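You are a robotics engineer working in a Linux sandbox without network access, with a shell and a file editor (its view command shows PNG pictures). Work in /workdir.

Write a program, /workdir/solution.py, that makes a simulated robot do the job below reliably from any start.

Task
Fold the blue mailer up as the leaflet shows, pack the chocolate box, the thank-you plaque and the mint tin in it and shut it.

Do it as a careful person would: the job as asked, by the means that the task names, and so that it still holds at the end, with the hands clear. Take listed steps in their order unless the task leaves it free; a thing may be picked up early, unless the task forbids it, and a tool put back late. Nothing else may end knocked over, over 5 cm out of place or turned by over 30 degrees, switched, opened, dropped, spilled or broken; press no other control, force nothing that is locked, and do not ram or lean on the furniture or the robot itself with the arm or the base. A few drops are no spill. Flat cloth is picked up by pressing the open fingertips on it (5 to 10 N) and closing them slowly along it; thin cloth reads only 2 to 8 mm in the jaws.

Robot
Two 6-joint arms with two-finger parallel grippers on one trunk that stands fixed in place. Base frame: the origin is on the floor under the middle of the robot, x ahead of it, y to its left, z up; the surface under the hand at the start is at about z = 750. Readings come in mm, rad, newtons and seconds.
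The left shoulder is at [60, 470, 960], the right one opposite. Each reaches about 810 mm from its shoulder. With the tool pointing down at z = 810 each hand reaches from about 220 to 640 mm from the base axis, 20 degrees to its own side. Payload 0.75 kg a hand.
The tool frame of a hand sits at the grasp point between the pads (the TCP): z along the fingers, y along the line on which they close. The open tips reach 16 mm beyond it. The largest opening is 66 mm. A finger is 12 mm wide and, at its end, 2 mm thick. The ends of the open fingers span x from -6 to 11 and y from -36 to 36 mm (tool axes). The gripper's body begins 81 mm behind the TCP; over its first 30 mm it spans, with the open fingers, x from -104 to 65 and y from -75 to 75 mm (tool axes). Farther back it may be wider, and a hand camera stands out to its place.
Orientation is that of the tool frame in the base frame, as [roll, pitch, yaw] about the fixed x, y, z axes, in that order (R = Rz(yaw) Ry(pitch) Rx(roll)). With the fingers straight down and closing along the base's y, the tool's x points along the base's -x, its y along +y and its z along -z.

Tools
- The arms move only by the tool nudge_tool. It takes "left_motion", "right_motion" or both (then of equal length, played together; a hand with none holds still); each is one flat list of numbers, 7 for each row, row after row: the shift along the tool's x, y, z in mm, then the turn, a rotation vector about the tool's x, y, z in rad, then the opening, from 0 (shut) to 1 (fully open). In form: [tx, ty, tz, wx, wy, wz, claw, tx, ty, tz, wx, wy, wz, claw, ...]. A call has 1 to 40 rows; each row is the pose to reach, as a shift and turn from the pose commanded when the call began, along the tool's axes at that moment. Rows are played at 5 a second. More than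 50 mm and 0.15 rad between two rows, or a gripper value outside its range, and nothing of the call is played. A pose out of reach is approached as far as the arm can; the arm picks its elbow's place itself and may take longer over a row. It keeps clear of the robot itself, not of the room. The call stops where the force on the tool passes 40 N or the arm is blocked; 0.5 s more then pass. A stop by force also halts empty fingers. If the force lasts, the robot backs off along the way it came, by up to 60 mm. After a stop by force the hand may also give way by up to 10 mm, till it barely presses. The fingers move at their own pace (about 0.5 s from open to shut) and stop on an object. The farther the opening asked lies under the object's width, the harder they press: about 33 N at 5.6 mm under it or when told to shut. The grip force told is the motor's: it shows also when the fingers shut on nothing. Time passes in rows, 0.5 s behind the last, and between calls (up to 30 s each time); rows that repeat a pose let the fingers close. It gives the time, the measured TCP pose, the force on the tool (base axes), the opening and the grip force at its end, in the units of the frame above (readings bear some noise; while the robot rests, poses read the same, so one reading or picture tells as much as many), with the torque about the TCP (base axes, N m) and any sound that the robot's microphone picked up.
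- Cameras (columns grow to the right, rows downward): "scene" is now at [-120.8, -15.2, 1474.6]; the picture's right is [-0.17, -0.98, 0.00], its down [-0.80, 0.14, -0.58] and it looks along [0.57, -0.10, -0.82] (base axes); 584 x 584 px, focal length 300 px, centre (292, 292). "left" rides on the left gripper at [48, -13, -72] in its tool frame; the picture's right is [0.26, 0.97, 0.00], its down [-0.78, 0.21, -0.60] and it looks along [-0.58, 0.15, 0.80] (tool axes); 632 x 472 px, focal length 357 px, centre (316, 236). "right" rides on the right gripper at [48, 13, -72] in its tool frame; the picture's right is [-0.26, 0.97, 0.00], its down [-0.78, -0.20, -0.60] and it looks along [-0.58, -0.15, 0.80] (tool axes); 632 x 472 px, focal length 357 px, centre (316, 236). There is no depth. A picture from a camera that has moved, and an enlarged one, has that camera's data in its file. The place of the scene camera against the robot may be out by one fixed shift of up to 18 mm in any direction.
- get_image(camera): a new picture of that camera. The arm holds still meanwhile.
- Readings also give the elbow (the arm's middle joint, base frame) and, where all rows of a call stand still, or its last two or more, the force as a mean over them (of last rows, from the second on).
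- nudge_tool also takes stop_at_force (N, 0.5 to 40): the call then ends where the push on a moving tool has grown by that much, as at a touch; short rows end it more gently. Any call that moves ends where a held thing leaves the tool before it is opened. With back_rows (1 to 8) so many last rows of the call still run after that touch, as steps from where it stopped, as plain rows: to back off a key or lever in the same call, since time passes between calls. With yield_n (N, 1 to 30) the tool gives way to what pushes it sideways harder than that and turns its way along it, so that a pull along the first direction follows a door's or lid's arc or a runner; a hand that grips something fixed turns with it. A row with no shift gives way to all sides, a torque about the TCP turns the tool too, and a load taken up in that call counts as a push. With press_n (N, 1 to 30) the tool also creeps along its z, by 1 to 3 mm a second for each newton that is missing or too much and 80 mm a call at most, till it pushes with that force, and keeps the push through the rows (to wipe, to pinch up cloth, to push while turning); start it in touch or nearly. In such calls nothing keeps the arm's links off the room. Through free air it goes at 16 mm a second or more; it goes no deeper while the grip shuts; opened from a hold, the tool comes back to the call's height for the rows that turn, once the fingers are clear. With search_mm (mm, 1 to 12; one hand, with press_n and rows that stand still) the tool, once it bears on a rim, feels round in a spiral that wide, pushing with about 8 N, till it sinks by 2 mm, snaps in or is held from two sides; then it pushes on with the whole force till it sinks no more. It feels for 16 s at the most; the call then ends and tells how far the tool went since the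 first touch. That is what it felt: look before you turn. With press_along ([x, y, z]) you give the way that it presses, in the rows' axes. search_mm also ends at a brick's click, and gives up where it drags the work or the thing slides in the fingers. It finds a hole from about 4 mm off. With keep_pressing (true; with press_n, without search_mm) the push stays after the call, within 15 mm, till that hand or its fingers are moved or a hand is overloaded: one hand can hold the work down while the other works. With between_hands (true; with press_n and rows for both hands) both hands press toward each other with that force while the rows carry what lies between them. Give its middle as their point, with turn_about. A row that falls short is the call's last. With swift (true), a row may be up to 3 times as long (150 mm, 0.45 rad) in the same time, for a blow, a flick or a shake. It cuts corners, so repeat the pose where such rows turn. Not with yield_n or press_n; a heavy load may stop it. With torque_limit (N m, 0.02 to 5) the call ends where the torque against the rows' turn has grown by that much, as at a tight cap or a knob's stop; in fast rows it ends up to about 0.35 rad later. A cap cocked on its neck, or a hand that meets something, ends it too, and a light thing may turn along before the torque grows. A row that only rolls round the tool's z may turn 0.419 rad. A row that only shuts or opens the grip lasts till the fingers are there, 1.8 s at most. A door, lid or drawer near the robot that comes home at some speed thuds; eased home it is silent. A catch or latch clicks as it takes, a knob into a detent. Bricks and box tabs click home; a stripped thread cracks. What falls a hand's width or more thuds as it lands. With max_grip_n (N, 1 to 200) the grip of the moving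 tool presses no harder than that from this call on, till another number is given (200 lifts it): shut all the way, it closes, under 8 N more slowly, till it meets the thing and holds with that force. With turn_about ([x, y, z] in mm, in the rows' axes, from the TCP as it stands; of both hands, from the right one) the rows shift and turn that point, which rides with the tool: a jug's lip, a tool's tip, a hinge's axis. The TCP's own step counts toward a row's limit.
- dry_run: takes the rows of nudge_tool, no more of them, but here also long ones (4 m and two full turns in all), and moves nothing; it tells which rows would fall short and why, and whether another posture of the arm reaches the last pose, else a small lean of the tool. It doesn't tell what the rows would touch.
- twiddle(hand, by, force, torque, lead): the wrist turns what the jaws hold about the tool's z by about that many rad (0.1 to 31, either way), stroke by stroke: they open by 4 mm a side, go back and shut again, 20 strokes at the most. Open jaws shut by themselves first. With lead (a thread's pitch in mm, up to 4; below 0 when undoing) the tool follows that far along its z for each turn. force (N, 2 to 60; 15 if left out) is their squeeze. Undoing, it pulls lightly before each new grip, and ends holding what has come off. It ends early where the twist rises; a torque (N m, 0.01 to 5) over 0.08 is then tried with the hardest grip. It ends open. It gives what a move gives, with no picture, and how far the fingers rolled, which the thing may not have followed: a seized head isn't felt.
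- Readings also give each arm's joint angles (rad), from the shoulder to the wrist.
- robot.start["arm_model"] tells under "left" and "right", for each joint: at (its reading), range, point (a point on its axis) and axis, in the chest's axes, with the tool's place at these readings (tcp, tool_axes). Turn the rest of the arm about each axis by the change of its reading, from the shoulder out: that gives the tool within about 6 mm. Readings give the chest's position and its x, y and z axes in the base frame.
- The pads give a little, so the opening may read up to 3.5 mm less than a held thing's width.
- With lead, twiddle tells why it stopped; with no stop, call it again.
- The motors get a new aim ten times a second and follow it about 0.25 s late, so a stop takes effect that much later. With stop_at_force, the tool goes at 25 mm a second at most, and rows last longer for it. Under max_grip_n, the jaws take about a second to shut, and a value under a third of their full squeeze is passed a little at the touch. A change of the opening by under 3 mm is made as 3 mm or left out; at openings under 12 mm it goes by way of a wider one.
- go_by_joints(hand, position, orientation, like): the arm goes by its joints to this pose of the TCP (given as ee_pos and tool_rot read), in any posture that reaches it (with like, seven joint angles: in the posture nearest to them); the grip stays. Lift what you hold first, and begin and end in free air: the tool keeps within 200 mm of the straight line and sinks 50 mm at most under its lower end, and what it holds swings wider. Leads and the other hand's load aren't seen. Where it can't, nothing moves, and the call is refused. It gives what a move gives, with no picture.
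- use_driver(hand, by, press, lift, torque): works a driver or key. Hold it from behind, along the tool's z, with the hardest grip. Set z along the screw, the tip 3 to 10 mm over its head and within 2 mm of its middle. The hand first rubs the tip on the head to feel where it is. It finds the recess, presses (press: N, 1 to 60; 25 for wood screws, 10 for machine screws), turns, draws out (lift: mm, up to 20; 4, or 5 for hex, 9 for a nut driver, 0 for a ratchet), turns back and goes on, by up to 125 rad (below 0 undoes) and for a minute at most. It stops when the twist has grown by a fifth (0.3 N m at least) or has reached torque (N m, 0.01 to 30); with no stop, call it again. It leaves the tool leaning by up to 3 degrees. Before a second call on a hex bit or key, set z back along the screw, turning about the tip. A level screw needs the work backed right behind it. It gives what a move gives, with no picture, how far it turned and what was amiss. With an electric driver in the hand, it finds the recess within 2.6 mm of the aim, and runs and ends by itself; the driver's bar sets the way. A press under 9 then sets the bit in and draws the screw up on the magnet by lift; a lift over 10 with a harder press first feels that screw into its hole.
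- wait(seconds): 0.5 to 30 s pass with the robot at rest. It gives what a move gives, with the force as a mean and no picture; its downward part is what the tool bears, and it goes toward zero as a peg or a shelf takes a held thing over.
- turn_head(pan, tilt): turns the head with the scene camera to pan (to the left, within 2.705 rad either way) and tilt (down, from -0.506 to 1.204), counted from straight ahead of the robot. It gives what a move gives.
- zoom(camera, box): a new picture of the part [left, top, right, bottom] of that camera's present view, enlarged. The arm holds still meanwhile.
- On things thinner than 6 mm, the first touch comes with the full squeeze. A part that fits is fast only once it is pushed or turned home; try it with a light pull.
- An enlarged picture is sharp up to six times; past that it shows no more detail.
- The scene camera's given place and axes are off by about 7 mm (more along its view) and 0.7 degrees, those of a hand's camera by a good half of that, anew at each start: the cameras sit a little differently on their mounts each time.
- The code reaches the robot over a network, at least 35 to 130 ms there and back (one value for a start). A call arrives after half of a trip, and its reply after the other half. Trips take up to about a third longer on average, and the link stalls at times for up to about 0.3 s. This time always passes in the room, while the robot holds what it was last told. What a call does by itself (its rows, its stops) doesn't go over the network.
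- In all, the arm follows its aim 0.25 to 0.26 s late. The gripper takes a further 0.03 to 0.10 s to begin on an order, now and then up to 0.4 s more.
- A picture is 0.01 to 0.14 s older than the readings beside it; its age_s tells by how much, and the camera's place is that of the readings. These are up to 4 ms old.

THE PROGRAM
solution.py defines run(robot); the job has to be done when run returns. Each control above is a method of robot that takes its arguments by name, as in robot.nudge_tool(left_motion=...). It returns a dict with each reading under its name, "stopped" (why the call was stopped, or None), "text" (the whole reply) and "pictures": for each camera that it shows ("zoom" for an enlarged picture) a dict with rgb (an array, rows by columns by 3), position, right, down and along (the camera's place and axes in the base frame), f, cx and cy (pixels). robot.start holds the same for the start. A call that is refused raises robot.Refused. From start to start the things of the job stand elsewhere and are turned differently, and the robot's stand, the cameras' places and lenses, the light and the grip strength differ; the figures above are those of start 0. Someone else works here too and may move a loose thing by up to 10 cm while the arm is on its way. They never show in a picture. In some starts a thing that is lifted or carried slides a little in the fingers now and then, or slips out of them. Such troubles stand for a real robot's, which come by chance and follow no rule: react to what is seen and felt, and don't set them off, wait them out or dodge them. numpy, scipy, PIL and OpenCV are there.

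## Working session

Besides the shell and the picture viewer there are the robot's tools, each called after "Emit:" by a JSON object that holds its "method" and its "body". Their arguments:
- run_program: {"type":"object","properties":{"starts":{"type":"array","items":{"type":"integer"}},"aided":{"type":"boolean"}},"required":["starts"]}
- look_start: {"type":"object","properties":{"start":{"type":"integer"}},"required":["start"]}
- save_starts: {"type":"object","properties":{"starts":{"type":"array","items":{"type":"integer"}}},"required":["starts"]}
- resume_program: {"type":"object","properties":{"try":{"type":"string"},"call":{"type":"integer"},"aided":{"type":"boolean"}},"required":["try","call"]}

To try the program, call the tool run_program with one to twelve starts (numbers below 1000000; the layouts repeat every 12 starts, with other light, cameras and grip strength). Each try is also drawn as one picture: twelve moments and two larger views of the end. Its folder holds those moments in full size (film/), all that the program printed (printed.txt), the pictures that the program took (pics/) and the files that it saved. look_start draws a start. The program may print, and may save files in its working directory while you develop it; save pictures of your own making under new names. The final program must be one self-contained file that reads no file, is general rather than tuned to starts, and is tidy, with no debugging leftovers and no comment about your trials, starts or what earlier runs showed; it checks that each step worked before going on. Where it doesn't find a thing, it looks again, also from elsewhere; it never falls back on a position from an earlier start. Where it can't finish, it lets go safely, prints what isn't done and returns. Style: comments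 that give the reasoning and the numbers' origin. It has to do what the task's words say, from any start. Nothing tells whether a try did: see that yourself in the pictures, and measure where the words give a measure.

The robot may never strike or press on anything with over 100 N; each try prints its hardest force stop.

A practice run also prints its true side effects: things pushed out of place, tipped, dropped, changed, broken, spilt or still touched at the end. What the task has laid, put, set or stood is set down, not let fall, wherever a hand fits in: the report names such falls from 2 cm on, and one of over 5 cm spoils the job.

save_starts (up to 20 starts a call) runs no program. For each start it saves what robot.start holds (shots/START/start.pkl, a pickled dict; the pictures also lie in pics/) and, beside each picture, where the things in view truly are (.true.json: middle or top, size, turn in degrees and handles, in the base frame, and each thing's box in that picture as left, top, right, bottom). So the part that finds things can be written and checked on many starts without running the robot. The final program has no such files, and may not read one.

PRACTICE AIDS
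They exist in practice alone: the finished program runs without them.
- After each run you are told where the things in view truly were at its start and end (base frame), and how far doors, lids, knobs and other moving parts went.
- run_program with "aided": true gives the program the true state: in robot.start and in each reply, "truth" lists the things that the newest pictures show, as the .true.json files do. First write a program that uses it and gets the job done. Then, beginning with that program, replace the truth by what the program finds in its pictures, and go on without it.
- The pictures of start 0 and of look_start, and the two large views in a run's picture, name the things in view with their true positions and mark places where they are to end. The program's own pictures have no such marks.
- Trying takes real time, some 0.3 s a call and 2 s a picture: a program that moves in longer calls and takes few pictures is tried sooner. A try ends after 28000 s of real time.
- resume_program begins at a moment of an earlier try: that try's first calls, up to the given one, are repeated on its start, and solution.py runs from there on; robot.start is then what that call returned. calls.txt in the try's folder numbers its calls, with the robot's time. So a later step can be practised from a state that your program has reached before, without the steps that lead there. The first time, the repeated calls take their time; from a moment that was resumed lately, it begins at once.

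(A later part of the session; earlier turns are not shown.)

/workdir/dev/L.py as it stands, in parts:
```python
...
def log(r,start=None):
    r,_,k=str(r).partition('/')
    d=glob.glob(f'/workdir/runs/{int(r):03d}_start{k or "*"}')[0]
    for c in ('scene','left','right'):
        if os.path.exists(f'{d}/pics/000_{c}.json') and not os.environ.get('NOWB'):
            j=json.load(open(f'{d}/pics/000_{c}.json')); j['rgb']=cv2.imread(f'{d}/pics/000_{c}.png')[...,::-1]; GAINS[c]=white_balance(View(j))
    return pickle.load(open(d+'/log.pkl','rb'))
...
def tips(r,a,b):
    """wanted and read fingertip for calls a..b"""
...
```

Emit:
{"method": "run_program", "body": {"starts": [42,43,44,45,46,47,48,49], "aided": true}}

```text
start 42: the program ran to its end; ended at 1358 s after 621 calls; force stops 0; side effects: none; picture: runs/098_start42/film.png
truly, at the start (base frame, mm): blue mailer middle [312.0, -76.0, 751.0], turned -124.0 degrees; chocolate box middle [328.0, 365.0, 758.0], turned -64.0 degrees; blue mailer inside top [315.0, -78.0, 753.0], turned -124.0 degrees; thank-you plaque middle [291.0, -387.0, 758.0], turned -89.0 degrees; mint tin middle [378.0, -366.0, 758.0], turned -100.0 degrees; blue mailer left outer wall middle [389.0, 36.0, 751.0], turned to -0.0 degrees (shut 90.0, open 0.0); blue mailer left front ear middle [303.0, 75.0, 751.0], turned to -0.0 degrees (shut 90.0, open 0.0); blue mailer left wall top middle [412.0, 70.0, 751.0], turned to 0.0 degrees (shut 90.0, open 0.0); blue mailer left back ear middle [456.0, -29.0, 751.0], turned to 0.0 degrees (shut 90.0, open 0.0); blue mailer left inner wall middle [434.0, 103.0, 751.0], turned to 0.0 degrees (shut 90.0, open 0.0); blue mailer front wall middle [234.0, -23.0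, 751.0], turned to -0.0 degrees (shut 90.0, open 0.0); blue mailer back wall middle [390.0, -129.0, 751.0], turned to -0.0 degrees (shut 90.0, open 0.0); blue mailer right lid wing middle [401.0, -276.0, 751.0], turned to 0.0 degrees (shut 90.0, open 0.0); blue mailer right back ear middle [321.0, -228.0, 751.0], turned to 0.0 degrees (shut 90.0, open 0.0); blue mailer left lid wing middle [530.0, -86.0, 751.0], turned to 0.0 degrees (shut 90.0, open 0.0); blue mailer lid middle [466.0, -181.0, 751.0], turned to -0.0 degrees (shut 90.0, open 0.0)
truly, at the end (base frame, mm): blue mailer middle [397.0, 3.0, 751.0], turned -83.0 degrees; blue mailer left wall top middle [385.0, 97.0, 827.0], turned to 89.2 degrees (shut 90.0, open 0.0); blue mailer right wall top middle [410.0, -92.0, 827.0], turned to 87.2 degrees (shut 90.0, open 0.0); blue mailer left outer wall middle [384.0, 100.0, 789.0], turned to 89.6 degrees (shut 90.0, open 0.0); blue mailer left front ear middle [353.0, 93.0, 788.0], turned to 89.5 degrees (shut 90.0, open 0.0); blue mailer right front ear middle [378.0, -96.0, 788.0], turned to 89.5 degrees (shut 90.0, open 0.0); blue mailer left inner wall middle [385.0, 93.0, 790.0], turned to 90.2 degrees (shut 90.0, open 0.0); blue mailer right outer wall middle [410.0, -95.0, 789.0], turned to 89.6 degrees (shut 90.0, open 0.0); blue mailer left lid wing middle [388.0, 85.0, 797.0], turned to 98.7 degrees (shut 90.0, open 0.0); blue mailer right inner wall middle [409.0, -88.0, 790.0], turned to 92.2 degrees (shut 90.0, open 0.0); blue mailer right lid wing middle [410.0, -79.0, 797.0], turned to 98.8 degrees (shut 90.0, open 0.0)
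truly, parts that move: blue mailer left outer wall turns from 90 (shut) to 0 (open) degrees: -0 at the start, -0 to 90.4 on the way, 89.6 at the end; blue mailer left front ear turns from 90 (shut) to 0 (open) degrees: -0 at the start, -55 to 172 on the way, 89.5 at the end; blue mailer left wall top turns from 90 (shut) to 0 (open) degrees: 0 at the start, 0 to 99.4 on the way, 89.2 at the end; blue mailer left back ear turns from 90 (shut) to 0 (open) degrees: 0 at the start, -78.8 to 172 on the way, 89.5 at the end; blue mailer left inner wall turns from 90 (shut) to 0 (open) degrees: 0 at the start, -0.1 to 109.8 on the way, 90.2 at the end; blue mailer front wall turns from 90 (shut) to 0 (open) degrees: -0 at the start, -0 to 154.1 on the way, 89.3 at the end; blue mailer back wall turns from 90 (shut) to 0 (open) degrees: -0 at the start, -0 to 162 on the way, 91 at the end; blue mailer right lid wing turns from 90 (shut) to 0 (open) degrees: 0 at the start, 0 to 172 on the way, 98.8 at the end
open the lid wide: the mailer cannot be made out
621 DONE

start 43: the program ran to its end; ended at 1211 s after 604 calls; force stops 1, the hardest at 43 N; side effects: none; picture: runs/098_start43/film.png
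truly, at the start (base frame, mm): blue mailer middle [290.0, -39.0, 751.0], turned -77.0 degrees; chocolate box middle [356.0, 375.0, 758.0], turned -55.0 degrees; blue mailer inside top [294.0, -38.0, 753.0], turned -77.0 degrees; thank-you plaque middle [313.0, -401.0, 758.0], turned -117.0 degrees; mint tin middle [492.0, -272.0, 758.0], turned -61.0 degrees; blue mailer left back ear middle [353.0, 100.0, 751.0], turned to 0.0 degrees (shut 90.0, open 0.0); blue mailer left outer wall middle [259.0, 94.0, 751.0], turned to -0.0 degrees (shut 90.0, open 0.0); blue mailer back wall middle [382.0, -17.0, 751.0], turned to -0.0 degrees (shut 90.0, open 0.0); blue mailer left lid wing middle [445.0, 116.0, 751.0], turned to 0.0 degrees (shut 90.0, open 0.0); blue mailer left wall top middle [249.0, 133.0, 751.0], turned to 0.0 degrees (shut 90.0, open 0.0); blue mailer lid middle [472.0, 4.0, 751.0], turned to -0.0 degrees (shut 90.0, open 0.0); blue mailer left inner wall middle [240.0, 172.0, 751.0], turned to 0.0 degrees (shut 90.0, open 0.0); blue mailer right inner wall middle [340.0, -250.0, 751.0], turned to 0.0 degrees (shut 90.0, open 0.0); blue mailer right wall top middle [331.0, -211.0, 751.0], turned to 0.0 degrees (shut 90.0, open 0.0); blue mailer front wall middle [199.0, -60.0, 751.0], turned to -0.0 degrees (shut 90.0, open 0.0); blue mailer right outer wall middle [322.0, -171.0, 751.0], turned to -0.0 degrees (shut 90.0, open 0.0)
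truly, at the end (base frame, mm): blue mailer middle [394.0, 3.0, 751.0], turned -81.0 degrees; blue mailer left wall top middle [379.0, 97.0, 827.0], turned to 90.1 degrees (shut 90.0, open 0.0); mailer leaflet middle [661.0, 367.0, 883.0], turned -72.0 degrees; blue mailer right wall top middle [408.0, -91.0, 827.0], turned to 88.1 degrees (shut 90.0, open 0.0); blue mailer left outer wall middle [379.0, 100.0, 789.0], turned to 89.6 degrees (shut 90.0, open 0.0); blue mailer left front ear middle [348.0, 92.0, 788.0], turned to 89.5 degrees (shut 90.0, open 0.0); blue mailer right front ear middle [376.0, -96.0, 788.0], turned to 89.7 degrees (shut 90.0, open 0.0); blue mailer left inner wall middle [380.0, 93.0, 790.0], turned to 89.3 degrees (shut 90.0, open 0.0); blue mailer left lid wing middle [383.0, 85.0, 797.0], turned to 98.4 degrees (shut 90.0, open 0.0); blue mailer right outer wall middle [408.0, -95.0, 789.0], turned to 89.6 degrees (shut 90.0, open 0.0); blue mailer right inner wall middle [407.0, -88.0, 790.0], turned to 91.4 degrees (shut 90.0, open 0.0); blue mailer right lid wing middle [408.0, -79.0, 797.0], turned to 98.5 degrees (shut 90.0, open 0.0)
truly, parts that move: blue mailer left back ear turns from 90 (shut) to 0 (open) degrees: 0 at the start, -78.8 to 172 on the way, 89.5 at the end; blue mailer left outer wall turns from 90 (shut) to 0 (open) degrees: -0 at the start, -0 to 90.4 on the way, 89.6 at the end; blue mailer back wall turns from 90 (shut) to 0 (open) degrees: -0 at the start, -0.1 to 162.1 on the way, 91 at the end; blue mailer left lid wing turns from 90 (shut) to 0 (open) degrees: 0 at the start, -0.4 to 172 on the way, 98.4 at the end; blue mailer left wall top turns from 90 (shut) to 0 (open) degrees: 0 at the start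, -0.7 to 99.5 on the way, 90.1 at the end; blue mailer lid turns from 90 (shut) to 0 (open) degrees: -0 at the start, -72.9 to 91.4 on the way, 91.4 at the end; blue mailer left inner wall turns from 90 (shut) to 0 (open) degrees: 0 at the start, -0.3 to 107.5 on the way, 89.3 at the end; blue mailer right inner wall turns from 90 (shut) to 0 (open) degrees: 0 at the start, -0.1 to 109.8 on the way, 91.4 at the end
pack the thank-you plaque: stopped in row 3 (right hand): the force on the tool passed its limit at 43 N (the readings are from after the stop); the commanded pose is now the measured one
pack the thank-you plaque: stopped in row 3 (right hand): the held thing left the tool; the commanded pose is now the measured one
604 DONE

start 44: the program ran to its end; ended at 1143 s after 494 calls; force stops 1, the hardest at 51 N; side effects: none; picture: runs/098_start44/film.png
truly, at the start (base frame, mm): blue mailer middle [343.0, -31.0, 751.0], turned -57.0 degrees; chocolate box middle [323.0, 376.0, 758.0], turned -72.0 degrees; blue mailer inside top [346.0, -29.0, 753.0], turned -57.0 degrees; thank-you plaque middle [319.0, -282.0, 758.0], turned -71.0 degrees; mint tin middle [459.0, -374.0, 758.0], turned -100.0 degrees; blue mailer left back ear middle [356.0, 120.0, 751.0], turned to 0.0 degrees (shut 90.0, open 0.0); blue mailer left outer wall middle [269.0, 83.0, 751.0], turned to -0.0 degrees (shut 90.0, open 0.0); blue mailer back wall middle [422.0, 20.0, 751.0], turned to -0.0 degrees (shut 90.0, open 0.0); blue mailer left wall top middle [247.0, 118.0, 751.0], turned to 0.0 degrees (shut 90.0, open 0.0); blue mailer left lid wing middle [437.0, 166.0, 751.0], turned to 0.0 degrees (shut 90.0, open 0.0); blue mailer left inner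 wall middle [225.0, 151.0, 751.0], turned to 0.0 degrees (shut 90.0, open 0.0); blue mailer lid middle [500.0, 70.0, 751.0], turned to -0.0 degrees (shut 90.0, open 0.0); blue mailer left front ear middle [200.0, 20.0, 751.0], turned to -0.0 degrees (shut 90.0, open 0.0); blue mailer front wall middle [264.0, -82.0, 751.0], turned to -0.0 degrees (shut 90.0, open 0.0); blue mailer right back ear middle [486.0, -82.0, 751.0], turned to 0.0 degrees (shut 90.0, open 0.0); blue mailer right front ear middle [330.0, -182.0, 751.0], turned to -0.0 degrees (shut 90.0, open 0.0)
truly, at the end (base frame, mm): blue mailer middle [409.0, -33.0, 766.0], turned -89.0 degrees; chocolate box middle [302.0, 477.0, 758.0], turned -90.0 degrees; blue mailer inside top [413.0, -33.0, 767.0], turned -89.0 degrees; thank-you plaque middle [315.0, -475.0, 758.0], turned -89.0 degrees; mint tin middle [455.0, -477.0, 758.0], turned -90.0 degrees; blue mailer right inner wall middle [414.0, -250.0, 767.0], turned to -0.0 degrees (shut 90.0, open 0.0); blue mailer right wall top middle [413.0, -210.0, 766.0], turned to 0.1 degrees (shut 90.0, open 0.0); blue mailer right front ear middle [322.0, -155.0, 791.0], turned to 0.0 degrees (shut 90.0, open 0.0); blue mailer left inner wall middle [405.0, 184.0, 767.0], turned to -0.0 degrees (shut 90.0, open 0.0); blue mailer right outer wall middle [412.0, -169.0, 766.0], turned to 0.0 degrees (shut 90.0, open 0.0); blue mailer left wall top middle [405.0, 144.0, 766.0], turned to 0.4 degrees (shut 90.0, open 0.0); blue mailer left front ear middle [317.0, 86.0, 791.0], turned to 0.1 degrees (shut 90.0, open 0.0); blue mailer left outer wall middle [406.0, 103.0, 766.0], turned to -0.0 degrees (shut 90.0, open 0.0); blue mailer right back ear middle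 [502.0, -151.0, 752.0], turned to 0.1 degrees (shut 90.0, open 0.0)
truly, parts that move: blue mailer left back ear turns from 90 (shut) to 0 (open) degrees: 0 at the start, 0 to 0.1 on the way, 0.1 at the end; blue mailer left outer wall turns from 90 (shut) to 0 (open) degrees: -0 at the start, -0 to 0.5 on the way, -0 at the end; blue mailer back wall turns from 90 (shut) to 0 (open) degrees: -0 at the start, -0 to 14.8 on the way, 14.8 at the end; blue mailer left wall top turns from 90 (shut) to 0 (open) degrees: 0 at the start, 0 to 0.5 on the way, 0.4 at the end; blue mailer left lid wing turns from 90 (shut) to 0 (open) degrees: 0 at the start, 0 to 0.3 on the way, 0.3 at the end; blue mailer left inner wall turns from 90 (shut) to 0 (open) degrees: 0 at the start, 0 to 0 on the way, -0 at the end; blue mailer lid turns from 90 (shut) to 0 (open) degrees: -0 at the start, -0 to 0.2 on the way, 0.2 at the end; blue mailer left front ear turns from 90 (shut) to 0 (open) degrees: -0 at the start, -0 to 0.1 on the way, 0.1 at the end
move the chocolate box out of the way: stopped in row 3 (left hand): the force on the tool passed its limit at 51 N (the readings are from after the stop); the commanded pose is now the measured one
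stand up the back wall: the lid is not between the fingers
stand up the back wall: the mailer cannot be made out
stand up the back wall: the mailer cannot be made out
stand up the back wall: the mailer cannot be made out
stand up the back wall: the mailer cannot be made out
stand up the back wall: the mailer cannot be made out
stand up the back wall: the mailer cannot be made out
stand up the back wall: the mailer cannot be made out
stand up the back wall: the mailer cannot be made out
stand up the back wall: the mailer cannot be made out
stand up the back wall: the mailer cannot be made out
stand up the back wall: the mailer cannot be made out
stand up the back wall: the mailer cannot be made out
stand up the back wall: the mailer cannot be made out
stand up the back wall: the mailer cannot be made out
stand up the back wall: the mailer cannot be made out
stand up the back wall: the mailer cannot be made out
stand up the back wall: the mailer cannot be made out
494 NOT DONE: stand up the back wall

start 45: the program ran to its end; ended at 1135 s after 543 calls; force stops 0; side effects: none; picture: runs/098_start45/film.png
truly, at the start (base frame, mm): blue mailer middle [285.0, -40.0, 751.0], turned -87.0 degrees; chocolate box middle [416.0, 382.0, 758.0], turned -91.0 degrees; blue mailer inside top [289.0, -39.0, 753.0], turned -87.0 degrees; thank-you plaque middle [298.0, -398.0, 758.0], turned -121.0 degrees; mint tin middle [398.0, -318.0, 758.0], turned -96.0 degrees; blue mailer left back ear middle [371.0, 85.0, 751.0], turned to 0.0 degrees (shut 90.0, open 0.0); blue mailer right inner wall middle [296.0, -256.0, 751.0], turned to 0.0 degrees (shut 90.0, open 0.0); blue mailer back wall middle [379.0, -35.0, 751.0], turned to -0.0 degrees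 (shut 90.0, open 0.0); blue mailer left outer wall middle [277.0, 96.0, 751.0], turned to -0.0 degrees (shut 90.0, open 0.0); blue mailer right wall top middle [294.0, -216.0, 751.0], turned to 0.0 degrees (shut 90.0, open 0.0); blue mailer left wall top middle [275.0, 137.0, 751.0], turned to 0.0 degrees (shut 90.0, open 0.0); blue mailer left lid wing middle [464.0, 85.0, 751.0], turned to 0.0 degrees (shut 90.0, open 0.0); blue mailer right outer wall middle [292.0, -176.0, 751.0], turned to -0.0 degrees (shut 90.0, open 0.0); blue mailer right back ear middle [384.0, -155.0, 751.0], turned to 0.0 degrees (shut 90.0, open 0.0); blue mailer lid middle [471.0, -30.0, 751.0], turned to -0.0 degrees (shut 90.0, open 0.0); blue mailer left inner wall middle [273.0, 177.0, 751.0], turned to 0.0 degrees (shut 90.0, open 0.0)
truly, at the end (base frame, mm): blue mailer middle [392.0, 3.0, 751.0], turned -84.0 degrees; blue mailer left wall top middle [382.0, 98.0, 827.0], turned to 89.9 degrees (shut 90.0, open 0.0); blue mailer right wall top middle [403.0, -91.0, 827.0], turned to 88.1 degrees (shut 90.0, open 0.0); blue mailer left outer wall middle [382.0, 101.0, 789.0], turned to 89.6 degrees (shut 90.0, open 0.0); blue mailer left front ear middle [351.0, 94.0, 788.0], turned to 89.5 degrees (shut 90.0, open 0.0); blue mailer right front ear middle [371.0, -95.0, 788.0], turned to 89.5 degrees (shut 90.0, open 0.0); blue mailer left inner wall middle [382.0, 94.0, 790.0], turned to 89.5 degrees (shut 90.0, open 0.0); blue mailer left lid wing middle [384.0, 86.0, 799.0], turned to 98.5 degrees (shut 90.0, open 0.0); blue mailer right outer wall middle [403.0, -95.0, 789.0], turned to 89.6 degrees (shut 90.0, open 0.0); blue mailer right inner wall middle [403.0, -88.0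, 790.0], turned to 91.3 degrees (shut 90.0, open 0.0); blue mailer right lid wing middle [402.0, -79.0, 799.0], turned to 99.1 degrees (shut 90.0, open 0.0)
truly, parts that move: blue mailer left back ear turns from 90 (shut) to 0 (open) degrees: 0 at the start, -77.4 to 172 on the way, 89.5 at the end; blue mailer right inner wall turns from 90 (shut) to 0 (open) degrees: 0 at the start, 0 to 109.1 on the way, 91.3 at the end; blue mailer back wall turns from 90 (shut) to 0 (open) degrees: -0 at the start, -0.1 to 161.1 on the way, 91 at the end; blue mailer left outer wall turns from 90 (shut) to 0 (open) degrees: -0 at the start, -0 to 90.4 on the way, 89.6 at the end; blue mailer right wall top turns from 90 (shut) to 0 (open) degrees: 0 at the start, 0 to 94.4 on the way, 88.1 at the end; blue mailer left wall top turns from 90 (shut) to 0 (open) degrees: 0 at the start, 0 to 99.4 on the way, 89.9 at the end; blue mailer left lid wing turns from 90 (shut) to 0 (open) degrees: 0 at the start, -1.1 to 172 on the way, 98.5 at the end; blue mailer right outer wall turns from 90 (shut) to 0 (open) degrees: -0 at the start, -0 to 90.5 on the way, 89.6 at the end
543 DONE

start 46: the program ran to its end; ended at 1163 s after 540 calls; force stops 0; side effects: none; picture: runs/098_start46/film.png
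truly, at the start (base frame, mm): blue mailer middle [316.0, -68.0, 751.0], turned -125.0 degrees; chocolate box middle [389.0, 362.0, 758.0], turned -84.0 degrees; blue mailer inside top [319.0, -70.0, 753.0], turned -125.0 degrees; thank-you plaque middle [295.0, -390.0, 758.0], turned -99.0 degrees; mint tin middle [435.0, -371.0, 758.0], turned -60.0 degrees; blue mailer right lid wing middle [402.0, -269.0, 751.0], turned to 0.0 degrees (shut 90.0, open 0.0); blue mailer tuck flap middle [541.0, -226.0, 751.0], turned to -0.0 degrees (shut 90.0, open 0.0); blue mailer lid middle [468.0, -175.0, 751.0], turned to -0.0 degrees (shut 90.0, open 0.0); blue mailer right back ear middle [322.0, -220.0, 751.0], turned to 0.0 degrees (shut 90.0, open 0.0); blue mailer left front ear middle [309.0, 84.0, 751.0], turned to -0.0 degrees (shut 90.0, open 0.0); blue mailer front wall middle [239.0, -14.0, 751.0], turned to -0.0 degrees (shut 90.0, open 0.0); blue mailer back wall middle [393.0, -122.0, 751.0], turned to -0.0 degrees (shut 90.0, open 0.0); blue mailer left outer wall middle [394.0, 43.0, 751.0], turned to -0.0 degrees (shut 90.0, open 0.0); blue mailer left wall top middle [417.0, 77.0, 751.0], turned to 0.0 degrees (shut 90.0, open 0.0); blue mailer left lid wing middle [534.0, -81.0, 751.0], turned to 0.0 degrees (shut 90.0, open 0.0); blue mailer left inner wall middle [440.0, 110.0, 751.0], turned to 0.0 degrees (shut 90.0, open 0.0)
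truly, at the end (base frame, mm): blue mailer middle [393.0, 8.0, 751.0], turned -83.0 degrees; blue mailer left wall top middle [381.0, 102.0, 827.0], turned to 89.5 degrees (shut 90.0, open 0.0); blue mailer left outer wall middle [380.0, 105.0, 789.0], turned to 89.6 degrees (shut 90.0, open 0.0); blue mailer left front ear middle [349.0, 98.0, 788.0], turned to 89.5 degrees (shut 90.0, open 0.0); blue mailer right wall top middle [406.0, -87.0, 827.0], turned to 86.6 degrees (shut 90.0, open 0.0); blue mailer left inner wall middle [381.0, 98.0, 790.0], turned to 89.9 degrees (shut 90.0, open 0.0); blue mailer left lid wing middle [384.0, 90.0, 797.0], turned to 99.1 degrees (shut 90.0, open 0.0); blue mailer right front ear middle [374.0, -91.0, 788.0], turned to 89.5 degrees (shut 90.0, open 0.0); blue mailer right outer wall middle [406.0, -90.0, 789.0], turned to 89.6 degrees (shut 90.0, open 0.0); blue mailer right inner wall middle [405.0, -83.0, 790.0], turned to 92.8 degrees (shut 90.0, open 0.0); blue mailer right lid wing middle [406.0, -74.0, 797.0], turned to 98.7 degrees (shut 90.0, open 0.0); mailer leaflet middle [699.0, 343.0, 883.0], turned -86.0 degrees
truly, parts that move: blue mailer right lid wing turns from 90 (shut) to 0 (open) degrees: 0 at the start, -3.9 to 172 on the way, 98.7 at the end; blue mailer tuck flap turns from 90 (shut) to 0 (open) degrees: -0 at the start, -0 to 114.1 on the way, 88.3 at the end; blue mailer lid turns from 90 (shut) to 0 (open) degrees: -0 at the start, -74.4 to 91.4 on the way, 91.4 at the end; blue mailer right back ear turns from 90 (shut) to 0 (open) degrees: 0 at the start, -53.4 to 172 on the way, 89.5 at the end; blue mailer left front ear turns from 90 (shut) to 0 (open) degrees: -0 at the start, -32.4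 to 172 on the way, 89.5 at the end; blue mailer front wall turns from 90 (shut) to 0 (open) degrees: -0 at the start, -0 to 148.3 on the way, 89.3 at the end; blue mailer back wall turns from 90 (shut) to 0 (open) degrees: -0 at the start, -0.1 to 155.7 on the way, 91 at the end; blue mailer left outer wall turns from 90 (shut) to 0 (open) degrees: -0 at the start, -0 to 90.4 on the way, 89.6 at the end
540 DONE

start 47: the program ran to its end; ended at 1368 s after 753 calls; force stops 0; side effects: none; picture: runs/098_start47/film.png
truly, at the start (base frame, mm): blue mailer middle [323.0, 10.0, 751.0], turned -72.0 degrees; chocolate box middle [328.0, 343.0, 758.0], turned -95.0 degrees; blue mailer inside top [327.0, 11.0, 753.0], turned -72.0 degrees; thank-you plaque middle [315.0, -350.0, 758.0], turned -72.0 degrees; mint tin middle [415.0, -395.0, 758.0], turned -93.0 degrees; blue mailer left back ear middle [374.0, 153.0, 751.0], turned to 0.0 degrees (shut 90.0, open 0.0); blue mailer left outer wall middle [281.0, 139.0, 751.0], turned to -0.0 degrees (shut 90.0, open 0.0); blue mailer back wall middle [413.0, 39.0, 751.0], turned to -0.0 degrees (shut 90.0, open 0.0); blue mailer left wall top middle [268.0, 178.0, 751.0], turned to 0.0 degrees (shut 90.0, open 0.0); blue mailer left front ear middle [198.0, 96.0, 751.0], turned to -0.0 degrees (shut 90.0, open 0.0); blue mailer left lid wing middle [464.0, 177.0, 751.0], turned to 0.0 degrees (shut 90.0, open 0.0); blue mailer front wall middle [234.0, -19.0, 751.0], turned to -0.0 degrees (shut 90.0, open 0.0); blue mailer left inner wall middle [256.0, 216.0, 751.0], turned to 0.0 degrees (shut 90.0, open 0.0); blue mailer lid middle [500.0, 68.0, 751.0], turned to -0.0 degrees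 (shut 90.0, open 0.0); blue mailer right inner wall middle [390.0, -196.0, 751.0], turned to 0.0 degrees (shut 90.0, open 0.0); blue mailer right wall top middle [378.0, -158.0, 751.0], turned to 0.0 degrees (shut 90.0, open 0.0)
truly, at the end (base frame, mm): blue mailer middle [402.0, -23.0, 751.0], turned -88.0 degrees; chocolate box middle [323.0, 477.0, 758.0], turned -91.0 degrees; blue mailer inside top [406.0, -23.0, 753.0], turned -88.0 degrees; thank-you plaque middle [314.0, -475.0, 758.0], turned -89.0 degrees; mint tin middle [434.0, -476.0, 758.0], turned -89.0 degrees; blue mailer right lid wing middle [485.0, -135.0, 876.0], turned to 10.4 degrees (shut 90.0, open 0.0); blue mailer right wall top middle [405.0, -118.0, 827.0], turned to 88.2 degrees (shut 90.0, open 0.0); blue mailer right front ear middle [374.0, -119.0, 788.0], turned to 89.5 degrees (shut 90.0, open 0.0); blue mailer right outer wall middle [405.0, -122.0, 789.0], turned to 89.6 degrees (shut 90.0, open 0.0); blue mailer right inner wall middle [405.0, -115.0, 790.0], turned to 91.2 degrees (shut 90.0, open 0.0); mailer leaflet middle [677.0, 370.0, 883.0], turned -80.0 degrees; blue mailer left wall top middle [399.0, 72.0, 827.0], turned to 89.6 degrees (shut 90.0, open 0.0); blue mailer left lid wing middle [459.0, 61.0, 887.0], turned to 98.8 degrees (shut 90.0, open 0.0); blue mailer left front ear middle [368.0, 71.0, 788.0], turned to 89.5 degrees (shut 90.0, open 0.0); blue mailer left outer wall middle [399.0, 75.0, 789.0], turned to 89.6 degrees (shut 90.0, open 0.0); blue mailer left inner wall middle [399.0, 68.0, 790.0], turned to 89.8 degrees (shut 90.0, open 0.0)
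truly, parts that move: blue mailer left back ear turns from 90 (shut) to 0 (open) degrees: 0 at the start, -78.9 to 172 on the way, 89.5 at the end; blue mailer left outer wall turns from 90 (shut) to 0 (open) degrees: -0 at the start, -0 to 90.3 on the way, 89.6 at the end; blue mailer back wall turns from 90 (shut) to 0 (open) degrees: -0 at the start, -0.1 to 162 on the way, 89.9 at the end; blue mailer left wall top turns from 90 (shut) to 0 (open) degrees: 0 at the start, 0 to 99.4 on the way, 89.6 at the end; blue mailer left front ear turns from 90 (shut) to 0 (open) degrees: -0 at the start, -61.5 to 172 on the way, 89.5 at the end; blue mailer left lid wing turns from 90 (shut) to 0 (open) degrees: 0 at the start, 0 to 172 on the way, 98.8 at the end; blue mailer front wall turns from 90 (shut) to 0 (open) degrees: -0 at the start, -0 to 156.1 on the way, 89.6 at the end; blue mailer left inner wall turns from 90 (shut) to 0 (open) degrees: 0 at the start, -0.1 to 109.5 on the way, 89.8 at the end
open the lid wide: the left arm would pass a joint limit
open the lid wide: the mailer cannot be made out
open the lid wide: the mailer cannot be made out
open the lid wide: the mailer cannot be made out
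open the lid wide: the mailer cannot be made out
open the lid wide: the mailer cannot be made out
open the lid wide: the mailer cannot be made out
open the lid wide: the mailer cannot be made out
open the lid wide: the mailer cannot be made out
open the lid wide: the mailer cannot be made out
open the lid wide: the mailer cannot be made out
open the lid wide: the mailer cannot be made out
open the lid wide: the mailer cannot be made out
open the lid wide: the mailer cannot be made out
open the lid wide: the mailer cannot be made out
open the lid wide: the mailer cannot be made out
open the lid wide: the mailer cannot be made out
open the lid wide: the mailer cannot be made out
753 NOT DONE: open the lid wide

start 48: the program ran to its end; ended at 1259 s after 615 calls; force stops 0; side effects: none; picture: runs/098_start48/film.png
truly, at the start (base frame, mm): blue mailer middle [266.0, -38.0, 751.0], turned -91.0 degrees; chocolate box middle [468.0, 252.0, 758.0], turned -97.0 degrees; blue mailer inside top [270.0, -38.0, 753.0], turned -91.0 degrees; thank-you plaque middle [321.0, -409.0, 758.0], turned -100.0 degrees; mint tin middle [508.0, -266.0, 758.0], turned -116.0 degrees; blue mailer left back ear middle [360.0, 81.0, 751.0], turned to 0.0 degrees (shut 90.0, open 0.0); blue mailer back wall middle [360.0, -39.0, 751.0], turned to -0.0 degrees (shut 90.0, open 0.0); blue mailer left outer wall middle [268.0, 98.0, 751.0], turned to -0.0 degrees (shut 90.0, open 0.0); blue mailer left lid wing middle [454.0, 75.0, 751.0], turned to 0.0 degrees (shut 90.0, open 0.0); blue mailer left wall top middle [268.0, 139.0, 751.0], turned to 0.0 degrees (shut 90.0, open 0.0); blue mailer lid middle [453.0, -40.0, 751.0], turned to -0.0 degrees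 (shut 90.0, open 0.0); blue mailer right inner wall middle [264.0, -255.0, 751.0], turned to 0.0 degrees (shut 90.0, open 0.0); blue mailer left inner wall middle [269.0, 179.0, 751.0], turned to 0.0 degrees (shut 90.0, open 0.0); blue mailer right wall top middle [264.0, -215.0, 751.0], turned to 0.0 degrees (shut 90.0, open 0.0); blue mailer right back ear middle [357.0, -159.0, 751.0], turned to 0.0 degrees (shut 90.0, open 0.0); blue mailer right lid wing middle [451.0, -155.0, 751.0], turned to 0.0 degrees (shut 90.0, open 0.0)
truly, at the end (base frame, mm): blue mailer middle [400.0, 1.0, 751.0], turned -83.0 degrees; blue mailer left wall top middle [388.0, 96.0, 827.0], turned to 89.1 degrees (shut 90.0, open 0.0); blue mailer left outer wall middle [388.0, 99.0, 789.0], turned to 89.6 degrees (shut 90.0, open 0.0); blue mailer right wall top middle [412.0, -93.0, 827.0], turned to 86.4 degrees (shut 90.0, open 0.0); blue mailer left front ear middle [357.0, 92.0, 788.0], turned to 89.5 degrees (shut 90.0, open 0.0); blue mailer left inner wall middle [388.0, 92.0, 790.0], turned to 90.4 degrees (shut 90.0, open 0.0); blue mailer right front ear middle [380.0, -97.0, 788.0], turned to 89.5 degrees (shut 90.0, open 0.0); blue mailer left lid wing middle [391.0, 84.0, 797.0], turned to 98.5 degrees (shut 90.0, open 0.0); blue mailer right outer wall middle [412.0, -96.0, 789.0], turned to 89.6 degrees (shut 90.0, open 0.0); blue mailer right inner wall middle [411.0, -89.0, 790.0], turned to 93.1 degrees (shut 90.0, open 0.0); blue mailer right lid wing middle [412.0, -80.0, 797.0], turned to 98.6 degrees (shut 90.0, open 0.0); mailer leaflet middle [720.0, 376.0, 883.0], turned -78.0 degrees
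truly, parts that move: blue mailer left back ear turns from 90 (shut) to 0 (open) degrees: 0 at the start, -73 to 172 on the way, 89.5 at the end; blue mailer back wall turns from 90 (shut) to 0 (open) degrees: -0 at the start, -0 to 159.7 on the way, 91 at the end; blue mailer left outer wall turns from 90 (shut) to 0 (open) degrees: -0 at the start, -0 to 90.3 on the way, 89.6 at the end; blue mailer left lid wing turns from 90 (shut) to 0 (open) degrees: 0 at the start, -0.5 to 172 on the way, 98.5 at the end; blue mailer left wall top turns from 90 (shut) to 0 (open) degrees: 0 at the start, 0 to 99.1 on the way, 89.1 at the end; blue mailer lid turns from 90 (shut) to 0 (open) degrees: -0 at the start, -77.7 to 91.4 on the way, 91.4 at the end; blue mailer right inner wall turns from 90 (shut) to 0 (open) degrees: 0 at the start, 0 to 109.2 on the way, 93.1 at the end; blue mailer left inner wall turns from 90 (shut) to 0 (open) degrees: 0 at the start, -0.1 to 108.6 on the way, 90.4 at the end
move the thank-you plaque out of the way: a finger has landed on the thank-you plaque
open the lid wide: the mailer cannot be made out
615 DONE

start 49: the program ran to its end; ended at 1118 s after 530 calls; force stops 0; side effects: none; picture: runs/098_start49/film.png
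truly, at the start (base frame, mm): blue mailer middle [282.0, 7.0, 751.0], turned -85.0 degrees; chocolate box middle [434.0, 357.0, 758.0], turned -63.0 degrees; blue mailer inside top [286.0, 7.0, 753.0], turned -85.0 degrees; thank-you plaque middle [306.0, -408.0, 758.0], turned -112.0 degrees; mint tin middle [441.0, -239.0, 758.0], turned -85.0 degrees; blue mailer left back ear middle [364.0, 135.0, 751.0], turned to 0.0 degrees (shut 90.0, open 0.0); blue mailer back wall middle [376.0, 15.0, 751.0], turned to -0.0 degrees (shut 90.0, open 0.0); blue mailer left outer wall middle [270.0, 143.0, 751.0], turned to -0.0 degrees (shut 90.0, open 0.0); blue mailer left lid wing middle [457.0, 138.0, 751.0], turned to 0.0 degrees (shut 90.0, open 0.0); blue mailer left wall top middle [267.0, 183.0, 751.0], turned to 0.0 degrees (shut 90.0, open 0.0); blue mailer lid middle [468.0, 23.0, 751.0], turned to -0.0 degrees (shut 90.0, open 0.0); blue mailer left inner wall middle [263.0, 223.0, 751.0], turned to 0.0 degrees (shut 90.0, open 0.0); blue mailer right inner wall middle [301.0, -209.0, 751.0], turned to 0.0 degrees (shut 90.0, open 0.0); blue mailer front wall middle [189.0, -1.0, 751.0], turned to -0.0 degrees (shut 90.0, open 0.0); blue mailer right back ear middle [385.0, -105.0, 751.0], turned to 0.0 degrees (shut 90.0, open 0.0); blue mailer right wall top middle [297.0, -169.0, 751.0], turned to 0.0 degrees (shut 90.0, open 0.0)
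truly, at the end (base frame, mm): blue mailer middle [389.0, 2.0, 751.0], turned -83.0 degrees; blue mailer left wall top middle [377.0, 97.0, 827.0], turned to 89.8 degrees (shut 90.0, open 0.0); blue mailer right wall top middle [401.0, -92.0, 827.0], turned to 87.9 degrees (shut 90.0, open 0.0); blue mailer left outer wall middle [377.0, 100.0, 789.0], turned to 89.6 degrees (shut 90.0, open 0.0); blue mailer left front ear middle [346.0, 93.0, 788.0], turned to 89.5 degrees (shut 90.0, open 0.0); blue mailer left inner wall middle [378.0, 93.0, 790.0], turned to 89.6 degrees (shut 90.0, open 0.0); blue mailer right front ear middle [370.0, -96.0, 788.0], turned to 89.5 degrees (shut 90.0, open 0.0); blue mailer left lid wing middle [381.0, 84.0, 797.0], turned to 99.1 degrees (shut 90.0, open 0.0); blue mailer right outer wall middle [402.0, -95.0, 789.0], turned to 89.6 degrees (shut 90.0, open 0.0); blue mailer right inner wall middle [401.0, -88.0, 790.0], turned to 91.6 degrees (shut 90.0, open 0.0); blue mailer right lid wing middle [402.0, -80.0, 797.0], turned to 98.6 degrees (shut 90.0, open 0.0)
truly, parts that move: blue mailer left back ear turns from 90 (shut) to 0 (open) degrees: 0 at the start, -78.8 to 172 on the way, 89.5 at the end; blue mailer back wall turns from 90 (shut) to 0 (open) degrees: -0 at the start, -0.1 to 162.1 on the way, 91 at the end; blue mailer left outer wall turns from 90 (shut) to 0 (open) degrees: -0 at the start, -0 to 90.3 on the way, 89.6 at the end; blue mailer left lid wing turns from 90 (shut) to 0 (open) degrees: 0 at the start, -0.5 to 172 on the way, 99.1 at the end; blue mailer left wall top turns from 90 (shut) to 0 (open) degrees: 0 at the start, 0 to 99.4 on the way, 89.8 at the end; blue mailer lid turns from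 90 (shut) to 0 (open) degrees: -0 at the start, -74.7 to 90.9 on the way, 90.9 at the end; blue mailer left inner wall turns from 90 (shut) to 0 (open) degrees: 0 at the start, 0 to 110.7 on the way, 89.6 at the end; blue mailer right inner wall turns from 90 (shut) to 0 (open) degrees: 0 at the start, 0 to 109.9 on the way, 91.6 at the end
530 DONE
```

```bash
cd /workdir; cut -c1-170 runs/098_start44/dev.txt | grep -v "err \[[^]]*\] $" | head -40; echo; grep -n -A32 "FOLD IN THE TUCK" runs/098_start47/dev.txt | cut -c1-170; for k in 42 43 45 46 47 48 49; do echo $k $(grep -E "^[0-9]+ [A-Z]{3}" runs/098_start$k/dev.txt | sed 's/^[0-9]* //; s/ t=.*//' | uniq -c | awk '$1>1' | tr -s ' ' | tr '\n' ';'); done
```

```text
0 CALIBRATE t=0
8   at [383.9 -29.4  33.2] err [41.   1.9  0.4] 4 looks
8   cal {'scene': 0.96} [0. 0. 0. 0. 0. 0.] [0. 0. 0. 0. 0. 0.] [4.9 1.2 0.3]
10   at [347.7 -30.1  33.1] err [ 0.  0. -0.] 2 looks
58   cal {'scene': 0.98, 'left': 0.72, 'right': 0.69} [ 0.8 -0.3  0.3 -1.7  0.8  0.9] [ 0.1 -0.1  0.3  0.6 -1.4 -1.3] [1.2 1.3 0.3]
58 FIND THE THINGS t=144
60   find chocolate box [321. 374. 108.] err [-1.2 -3.3  0.2]
64 MOVE THE CHOCOLATE BOX OUT OF THE WAY t=144
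69     stopped in row 3 (left hand): the force on the tool passed its limit a
69   TROUBLE stopped in row 3 (left hand): the force on the tool passed its limit at 51 N (the readings [('clear', 1665), ('pick_up', 1642)]
78 MOVE THE CHOCOLATE BOX OUT OF THE WAY t=165
93   find chocolate box [300. 474.  90.] err [-0.6 -4.4 -0.3]
95   find thank-you plaque [ 324. -281.  108.] err [ 3.1 -0.5 -0.9]
97 MOVE THE THANK-YOU PLAQUE OUT OF THE WAY t=188
112   find chocolate box [300. 474.  90.] err [-0.6 -4.4 -0.3]
116 MOVE THE MINT TIN OUT OF THE WAY t=211
131   find chocolate box [300. 474.  90.] err [-0.5 -4.5 -0.3]
135 LIFT THE RIGHT WING t=234
145   at [390.5 -20.6   8.1] err [-0.4 -0.5 -0. ] 2 looks
167   at [398.6 -22.    3.7] err [-0.4 -0.4  0.2] rw=2/0 
167 LIFT THE RIGHT WING t=303
198   at [398.  -24.7   3.4] err [-0.5 -0.2  0.1] rw=16/14 
198 STAND UP THE BACK WALL t=363
215   TROUBLE the lid is not between the fingers [('fold_back_wall', 1406)]
234 SURVEY FAILED
234   TROUBLE the mailer cannot be made out [('survey', 1848), ('survey', 999)]
254 SURVEY FAILED
254   TROUBLE the mailer cannot be made out [('survey', 1848), ('survey', 999)]
254 STAND UP THE BACK WALL t=521
270 SURVEY FAILED
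270   TROUBLE the mailer cannot be made out [('fold_back_wall', 1384), ('bring_home', 1282)]
286 SURVEY FAILED
286   TROUBLE the mailer cannot be made out [('survey', 1848), ('survey', 999)]
302 SURVEY FAILED
302   TROUBLE the mailer cannot be made out [('survey', 1848), ('survey', 999)]
302 STAND UP THE BACK WALL t=635
318 SURVEY FAILED
318   TROUBLE the mailer cannot be made out [('fold_back_wall', 1384), ('bring_home', 1282)]
334 SURVEY FAILED
334   TROUBLE the mailer cannot be made out [('survey', 1848), ('survey', 999)]

64:392 FOLD IN THE TUCK FLAP t=804
65-398   side view lid=-48/-46 tf=1/-0 liw=13 lw=0 lfe=80 rw=10
66-405   at [397.9 -22.    1. ] err [-0.1  1.6 -0.8] lid=-46/-46 tf=60 
67-405 FOLD IN THE LEFT WING t=839
68-407   at [398.7 -23.2   1.5] err [ 0.5  0.8 -0.5] 
69-411   at [398.6 -22.7   1.1] err [-0.   1.1 -0.6] 
70-418   at [398.7 -22.4   1.1] err [-0.1  1.3 -0.6] 
71-422   side view lid=-48/-46 tf=67/62 lw=0 rw=10
72-429   at [398.1 -22.2   1.7] err [ 0.2  1.3 -0.2] lid=-24 lw=15 
73-429 FOLD IN THE LEFT WING t=885
74-433   side view lid=-24/-46 tf=70/62 lw=0 rw=10
75-455   at [453.8 -20.4   1.8] err [55.6  3.  -0. ] lid=-7 lw=94 16 looks
76-455 OPEN THE LID WIDE t=935
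77-459   side view lid=23/-29 tf=92/62 lw=0 rw=10
78-462   TROUBLE the left arm would pass a joint limit [('open_lid', 1620), ('lead_tuck', 1587)]
79-481 SURVEY FAILED
80-481   TROUBLE the mailer cannot be made out [('inspect_lid', 1792), ('survey', 1848)]
81-503 SURVEY FAILED
82-503   TROUBLE the mailer cannot be made out [('inspect_lid', 1792), ('survey', 1848)]
83-503 OPEN THE LID WIDE t=1023
84-519 SURVEY FAILED
85-519   TROUBLE the mailer cannot be made out [('open_lid', 1619), ('hold_down', 1215)]
86-536 SURVEY FAILED
87-536   TROUBLE the mailer cannot be made out [('inspect_lid', 1792), ('survey', 1848)]
88-553 SURVEY FAILED
89-553   TROUBLE the mailer cannot be made out [('inspect_lid', 1792), ('survey', 1848)]
90-553 OPEN THE LID WIDE t=1091
91-569 SURVEY FAILED
92-569   TROUBLE the mailer cannot be made out [('open_lid', 1619), ('hold_down', 1215)]
93-586 SURVEY FAILED
94-586   TROUBLE the mailer cannot be made out [('inspect_lid', 1792), ('survey', 1848)]
95-603 SURVEY FAILED
96-603   TROUBLE the mailer cannot be made out [('inspect_lid', 1792), ('survey', 1848)]
42 2 LIFT THE RIGHT WING; 2 FOLD IN THE LEFT WING;
43 2 LIFT THE RIGHT WING; 3 PACK THE THANK-YOU PLAQUE;
45
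46
47 3 LIFT THE RIGHT WING; 2 FOLD IN THE LEFT WING; 2 SURVEY FAILED; 3 SURVEY FAILED; 3 SURVEY FAILED; 3 SURVEY FAILED; 3 SURVEY FAILED; 3 SURVEY FAILED;
48 2 MOVE THE THANK-YOU PLAQUE OUT OF THE WAY; 2 FOLD IN THE LEFT WING;
49
```

```bash
cd /workdir; for k in 42 48; do grep -A22 "FOLD IN THE TUCK" runs/098_start$k/dev.txt | cut -c1-130; echo; done; grep -A8 "FOLD IN THE LEFT WING" runs/098_start4[3569]/dev.txt | cut -c13-130 | grep -E "side|lw="; cat > /tmp/a.py <<'E'
exec(open('dev/L.py').read())
tips('98/47',422,429)
print()
L=log('98/45'); n=[e['n'] for e in L if e['kind']=='state' and e['step']=='fold in the left wing'][0]; tips('98/45',n+14,n+24)
E
python3 /tmp/a.py
```

```text
369 FOLD IN THE TUCK FLAP t=805
375   side view lid=-51/-48 tf=3/-0 rw=13 liw=11 lfe=84 low=48 lbe=84 lw=0
382   at [396.4 -22.   -0. ] err [-0.8  0.4 -0.6] lid=-46/-47 tf=57 
382 FOLD IN THE LEFT WING t=841
384   at [397.1 -23.4   0.4] err [-0.4  0.  -0.1] 
388   at [397.  -23.2   0.2] err [-0.1  0.2 -0.4] 
395   at [397.1 -22.8   0.2] err [-0.3  0.5 -0.4] 
399   side view lid=-48/-47 tf=61/61 rw=13 lw=-2
406   at [396.8 -22.8   0.4] err [-0.7 -0.2 -0.2] lid=-19 lw=20 
406 FOLD IN THE LEFT WING t=890
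410   side view lid=-18/-47 tf=48/61 rw=13 lw=-2
417   at [396.9 -22.9   0.4] err [-0.7 -0.2 -0.1] lid=-25 lw=96 
417 FOLD IN THE RIGHT WING t=915
419   at [397.2 -23.4   0.6] err [-0.2 -0.7  0. ] 
425   at [396.9 -23.8   0.7] err [-0.7 -1.1 -0. ] 
431   at [397.1 -24.2   0.7] err [-0.5 -0.8  0.2] 
437   side view lid=-24/-24 tf=52/61 rw=12 lw=99
445   at [397.8 -25.    0.8] err [-0.4 -0.8  0.3] lid=-28 rw=98 
449   side view lid=-27/-24 tf=52/61 rw=12 lw=99
449 OPEN THE LID WIDE t=984
451   at [397.8 -24.5   0.7] err [-0.5 -0.   0.2] 
457   at [397.7 -24.5   0.7] err [-0.4 -0.1  0.1] 
463   at [398.5 -23.    0.5] err [-0.6 -0.1 -0.1] 

360 FOLD IN THE TUCK FLAP t=729
366   side view lid=-51/-47 tf=3/-0 liw=12 rw=10 low=47 lbe=78 lw=0 lfe=76
373   at [401.4 -19.8   2.9] err [-1.1  0.1 -0.8] lid=-47/-48 tf=58 
373 FOLD IN THE LEFT WING t=765
375   at [402.3 -21.6   3.1] err [ 0.3 -0.2 -0.4] 
379   at [402.2 -21.6   2.7] err [-0.3 -0.5 -0.6] 
386   at [402.4 -21.    2.8] err [-0.6 -0.  -0.6] 
390   side view lid=-48/-47 tf=64/62 rw=10 lw=-0
397   at [403.  -21.5   2.6] err [-0.5 -0.3 -0.7] lid=-22 lw=17 
397 FOLD IN THE LEFT WING t=811
401   side view lid=-18/-47 tf=46/62 rw=10 lw=-0
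408   at [403.3 -21.5   2.6] err [-0.5 -0.5 -0.7] lid=-27 lw=94 
408 FOLD IN THE RIGHT WING t=835
410   at [403.3 -21.9   2.8] err [-0.2 -0.6 -0.6] 
416   at [403.2 -21.9   2.8] err [-0.4 -0.8 -0.5] 
422   at [403.8 -23.2   2.9] err [-0.3 -1.  -0.3] 
428   side view lid=-24/-26 tf=48/62 rw=9 lw=99
436   at [404.1 -23.6   3. ] err [-0.4 -0.9 -0.3] lid=-30 rw=100 
440   side view lid=-27/-26 tf=50/62 rw=9 lw=99
440 OPEN THE LID WIDE t=901
442   at [404.3 -23.3   2.9] err [-0.2 -1.  -0.5] 
448   at [404.2 -23.2   2.8] err [-0.3 -0.6 -0.5] 
454   at [404.2 -22.8   2.7] err [-0.6 -0.4 -0.7] 

rt43/dev.txt-409   side view lid=-42/-42 tf=63/62 lw=-0 rw=14
rt43/dev.txt-416   at [400.5 -22.4  -0.4] err [-0.   0.3 -0.4] lid=-46 lw=95 
rt45/dev.txt-385   side view lid=-47/-45 tf=66/61 rw=12 lw=-1
rt45/dev.txt-392   at [405.1 -19.7   5. ] err [-0.5  0.  -0.3] lid=-51 lw=100 
rt46/dev.txt-382   side view lid=-44/-43 tf=64/62 rw=10 lw=-1
rt46/dev.txt-389   at [394.3 -20.6  -0.4] err [-0.2 -0.5 -0.4] lid=-45 lw=95 
rt49/dev.txt-372   side view lid=-42/-42 tf=61/62 lw=-0 rw=12
rt49/dev.txt-379   at [398.3 -21.9  -0.5] err [-0.9  0.5 -0.3] lid=-45 lw=97 
423 l [120. 205.  93.] miss [-2.1  0.5 -4.5] [ 0.3  0.6 -0.4] F [0. 0. 0.] w 0 0.0
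423 r [-15. -10.   3.] miss [-0.6 -0.9  0.2] [0.1 0.2 0.1] F [  0.   0. -18.] w 56 55.0
424 l [120. 175.  93.] miss [-2.3 -0.6 -5.3] [ 0.1  0.5 -0.3] F [0. 0. 0.] w 0 0.0
425 l [ 90.  58. 126.] miss [ 1.6  2.3 -2.6] [0.  0.4 0.3] F [ 0. -1.  0.] w 26 26.5
426 l [ 97.  58. 118.] miss [ 2.   1.6 -4.5] [0.4 0.5 0.4] F [0. 0. 0.] w 5 4.7
427 l [ 97.  58. 118.] miss [ 1.9  1.7 -4.5] [0.4 0.5 0.5] F [0. 0. 0.] w 5 4.7
427 r [-15. -10.   3.] miss [-0.1 -1.2  0.2] [ 0.1  0.2 -0.3] F [  0.   0. -18.] w 56 55.4
428 l [ 62. 230. 157.] miss [-1.3  1.1 -1.6] [ 0.1  0.4 -0.1] F [0. 0. 0.] w 66 65.9

379 l [128. 190. 188.] miss [-3.8  2.5  1.7] [ 0.1 -0.2 -0.3] F [0. 0. 0.] w 33 32.5
379 r [-15. -10.   3.] miss [ 0.3 -0.4  0.3] [-0.2  0.1  0.6] F [  0.   0. -18.] w 56 55.2
380 l [128. 190. 188.] miss [-3.8  2.5  2. ] [ 0.1 -0.2 -0.3] F [0. 0. 0.] w 33 32.5
380 r [-15. -10.   3.] miss [ 0.4 -0.3  0.2] [-0.1 -0.1  0.6] F [  0.   0. -18.] w 56 55.2
382 l [-20. 200. 130.] miss [-1.7 -3.3  0.1] [-0.1 -0.2  0. ] F [0. 0. 0.] w 33 32.5
383 l [-20. 200. 130.] miss [-0.2  2.1  0.8] [-0.2 -0.4  0. ] F [0. 0. 0.] w 66 65.4
384 l [ 30. 225. 115.] miss [-1.6  1.3 -1.8] [-0.1  0.5 -0.2] F [0. 0. 0.] w 66 65.4
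386 l [119. 205.  94.] miss [-1.4  0.6 -4.4] [ 0.2  0.6 -0.1] F [0. 0. 0.] w 0 0.0
387 l [119. 175.  94.] miss [-1.8 -0.7 -3.2] [ 0.   0.5 -0.4] F [0. 0. 0.] w 0 0.0
388 l [ 89.  58. 126.] miss [-1.6 -0.5 -3.7] [ 0.2  0.2 -0.2] F [ 0. -1.  0.] w 26 25.7
389 l [ 96.  58. 119.] miss [-0.5 -1.  -4.3] [ 0.3  0.6 -0.1] F [0. 0. 0.] w 5 6.2
```

```bash
cd /workdir; for f in runs/0{75,78,81,88,98}_*/dev.txt; do echo $f $(grep -c "FOLD IN THE LEFT WING" $f) $(grep -c "FOLD IN THE RIGHT WING" $f) $(grep -A8 -m1 "FOLD IN THE LEFT WING" $f | grep -m1 "side view" | grep -o "lid=[^ ]*") $(grep -E "^[0-9]+ FOLD IN THE .* EAR" $f | wc -l); done; diff dev/src_081/p4.py dev/src/p4.py | grep -n -i wing
```

```text
runs/075_start1/dev.txt 1 1 lid=-44/-44 4
runs/075_start4/dev.txt 0 0 0
runs/075_start6/dev.txt 1 1 lid=-47/-46 4
runs/075_start8/dev.txt 1 1 lid=-48/-46 4
runs/078_start12/dev.txt 1 1 lid=-45/-45 4
runs/078_start14/dev.txt 1 1 lid=-45/-46 4
runs/078_start15/dev.txt 1 1 lid=-45/-44 4
runs/078_start17/dev.txt 1 1 lid=-47/-46 4
runs/078_start19/dev.txt 1 1 lid=-44/-44 4
runs/078_start21/dev.txt 1 1 lid=-42/-43 4
runs/081_start22/dev.txt 1 1 lid=-42/-45 4
runs/081_start23/dev.txt 1 1 lid=-45/-46 4
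runs/081_start27/dev.txt 0 0 0
runs/081_start28/dev.txt 1 1 lid=-45/-45 4
runs/081_start30/dev.txt 1 1 lid=-45/-45 4
runs/081_start32/dev.txt 0 0 4
runs/088_start27/dev.txt 1 1 lid=-45/-44 4
runs/088_start33/dev.txt 1 1 lid=-45/-45 4
runs/088_start34/dev.txt 1 1 lid=-44/-43 4
runs/088_start35/dev.txt 1 1 lid=-48/-47 4
runs/088_start36/dev.txt 1 1 lid=-38/-39 4
runs/088_start37/dev.txt 0 0 4
runs/088_start38/dev.txt 1 1 lid=-44/-43 4
runs/088_start41/dev.txt 1 1 lid=-47/-45 4
runs/098_start42/dev.txt 2 1 lid=-48/-47 4
runs/098_start43/dev.txt 1 1 lid=-42/-42 4
runs/098_start44/dev.txt 0 0 0
runs/098_start45/dev.txt 1 1 lid=-47/-45 4
runs/098_start46/dev.txt 1 1 lid=-44/-43 4
runs/098_start47/dev.txt 2 0 lid=-48/-46 4
runs/098_start48/dev.txt 2 1 lid=-48/-47 4
runs/098_start49/dev.txt 1 1 lid=-42/-42 4
70:<         arm.swing([0, s * 260, 60], rot(20), JAWS)
75:>         arm.swing([0, s * 270, 100], rot(20), JAWS)
132:>         """Bends the lid upright again. A finger on the front corner, ahead of the wing, keeps the box from tipping."""
```

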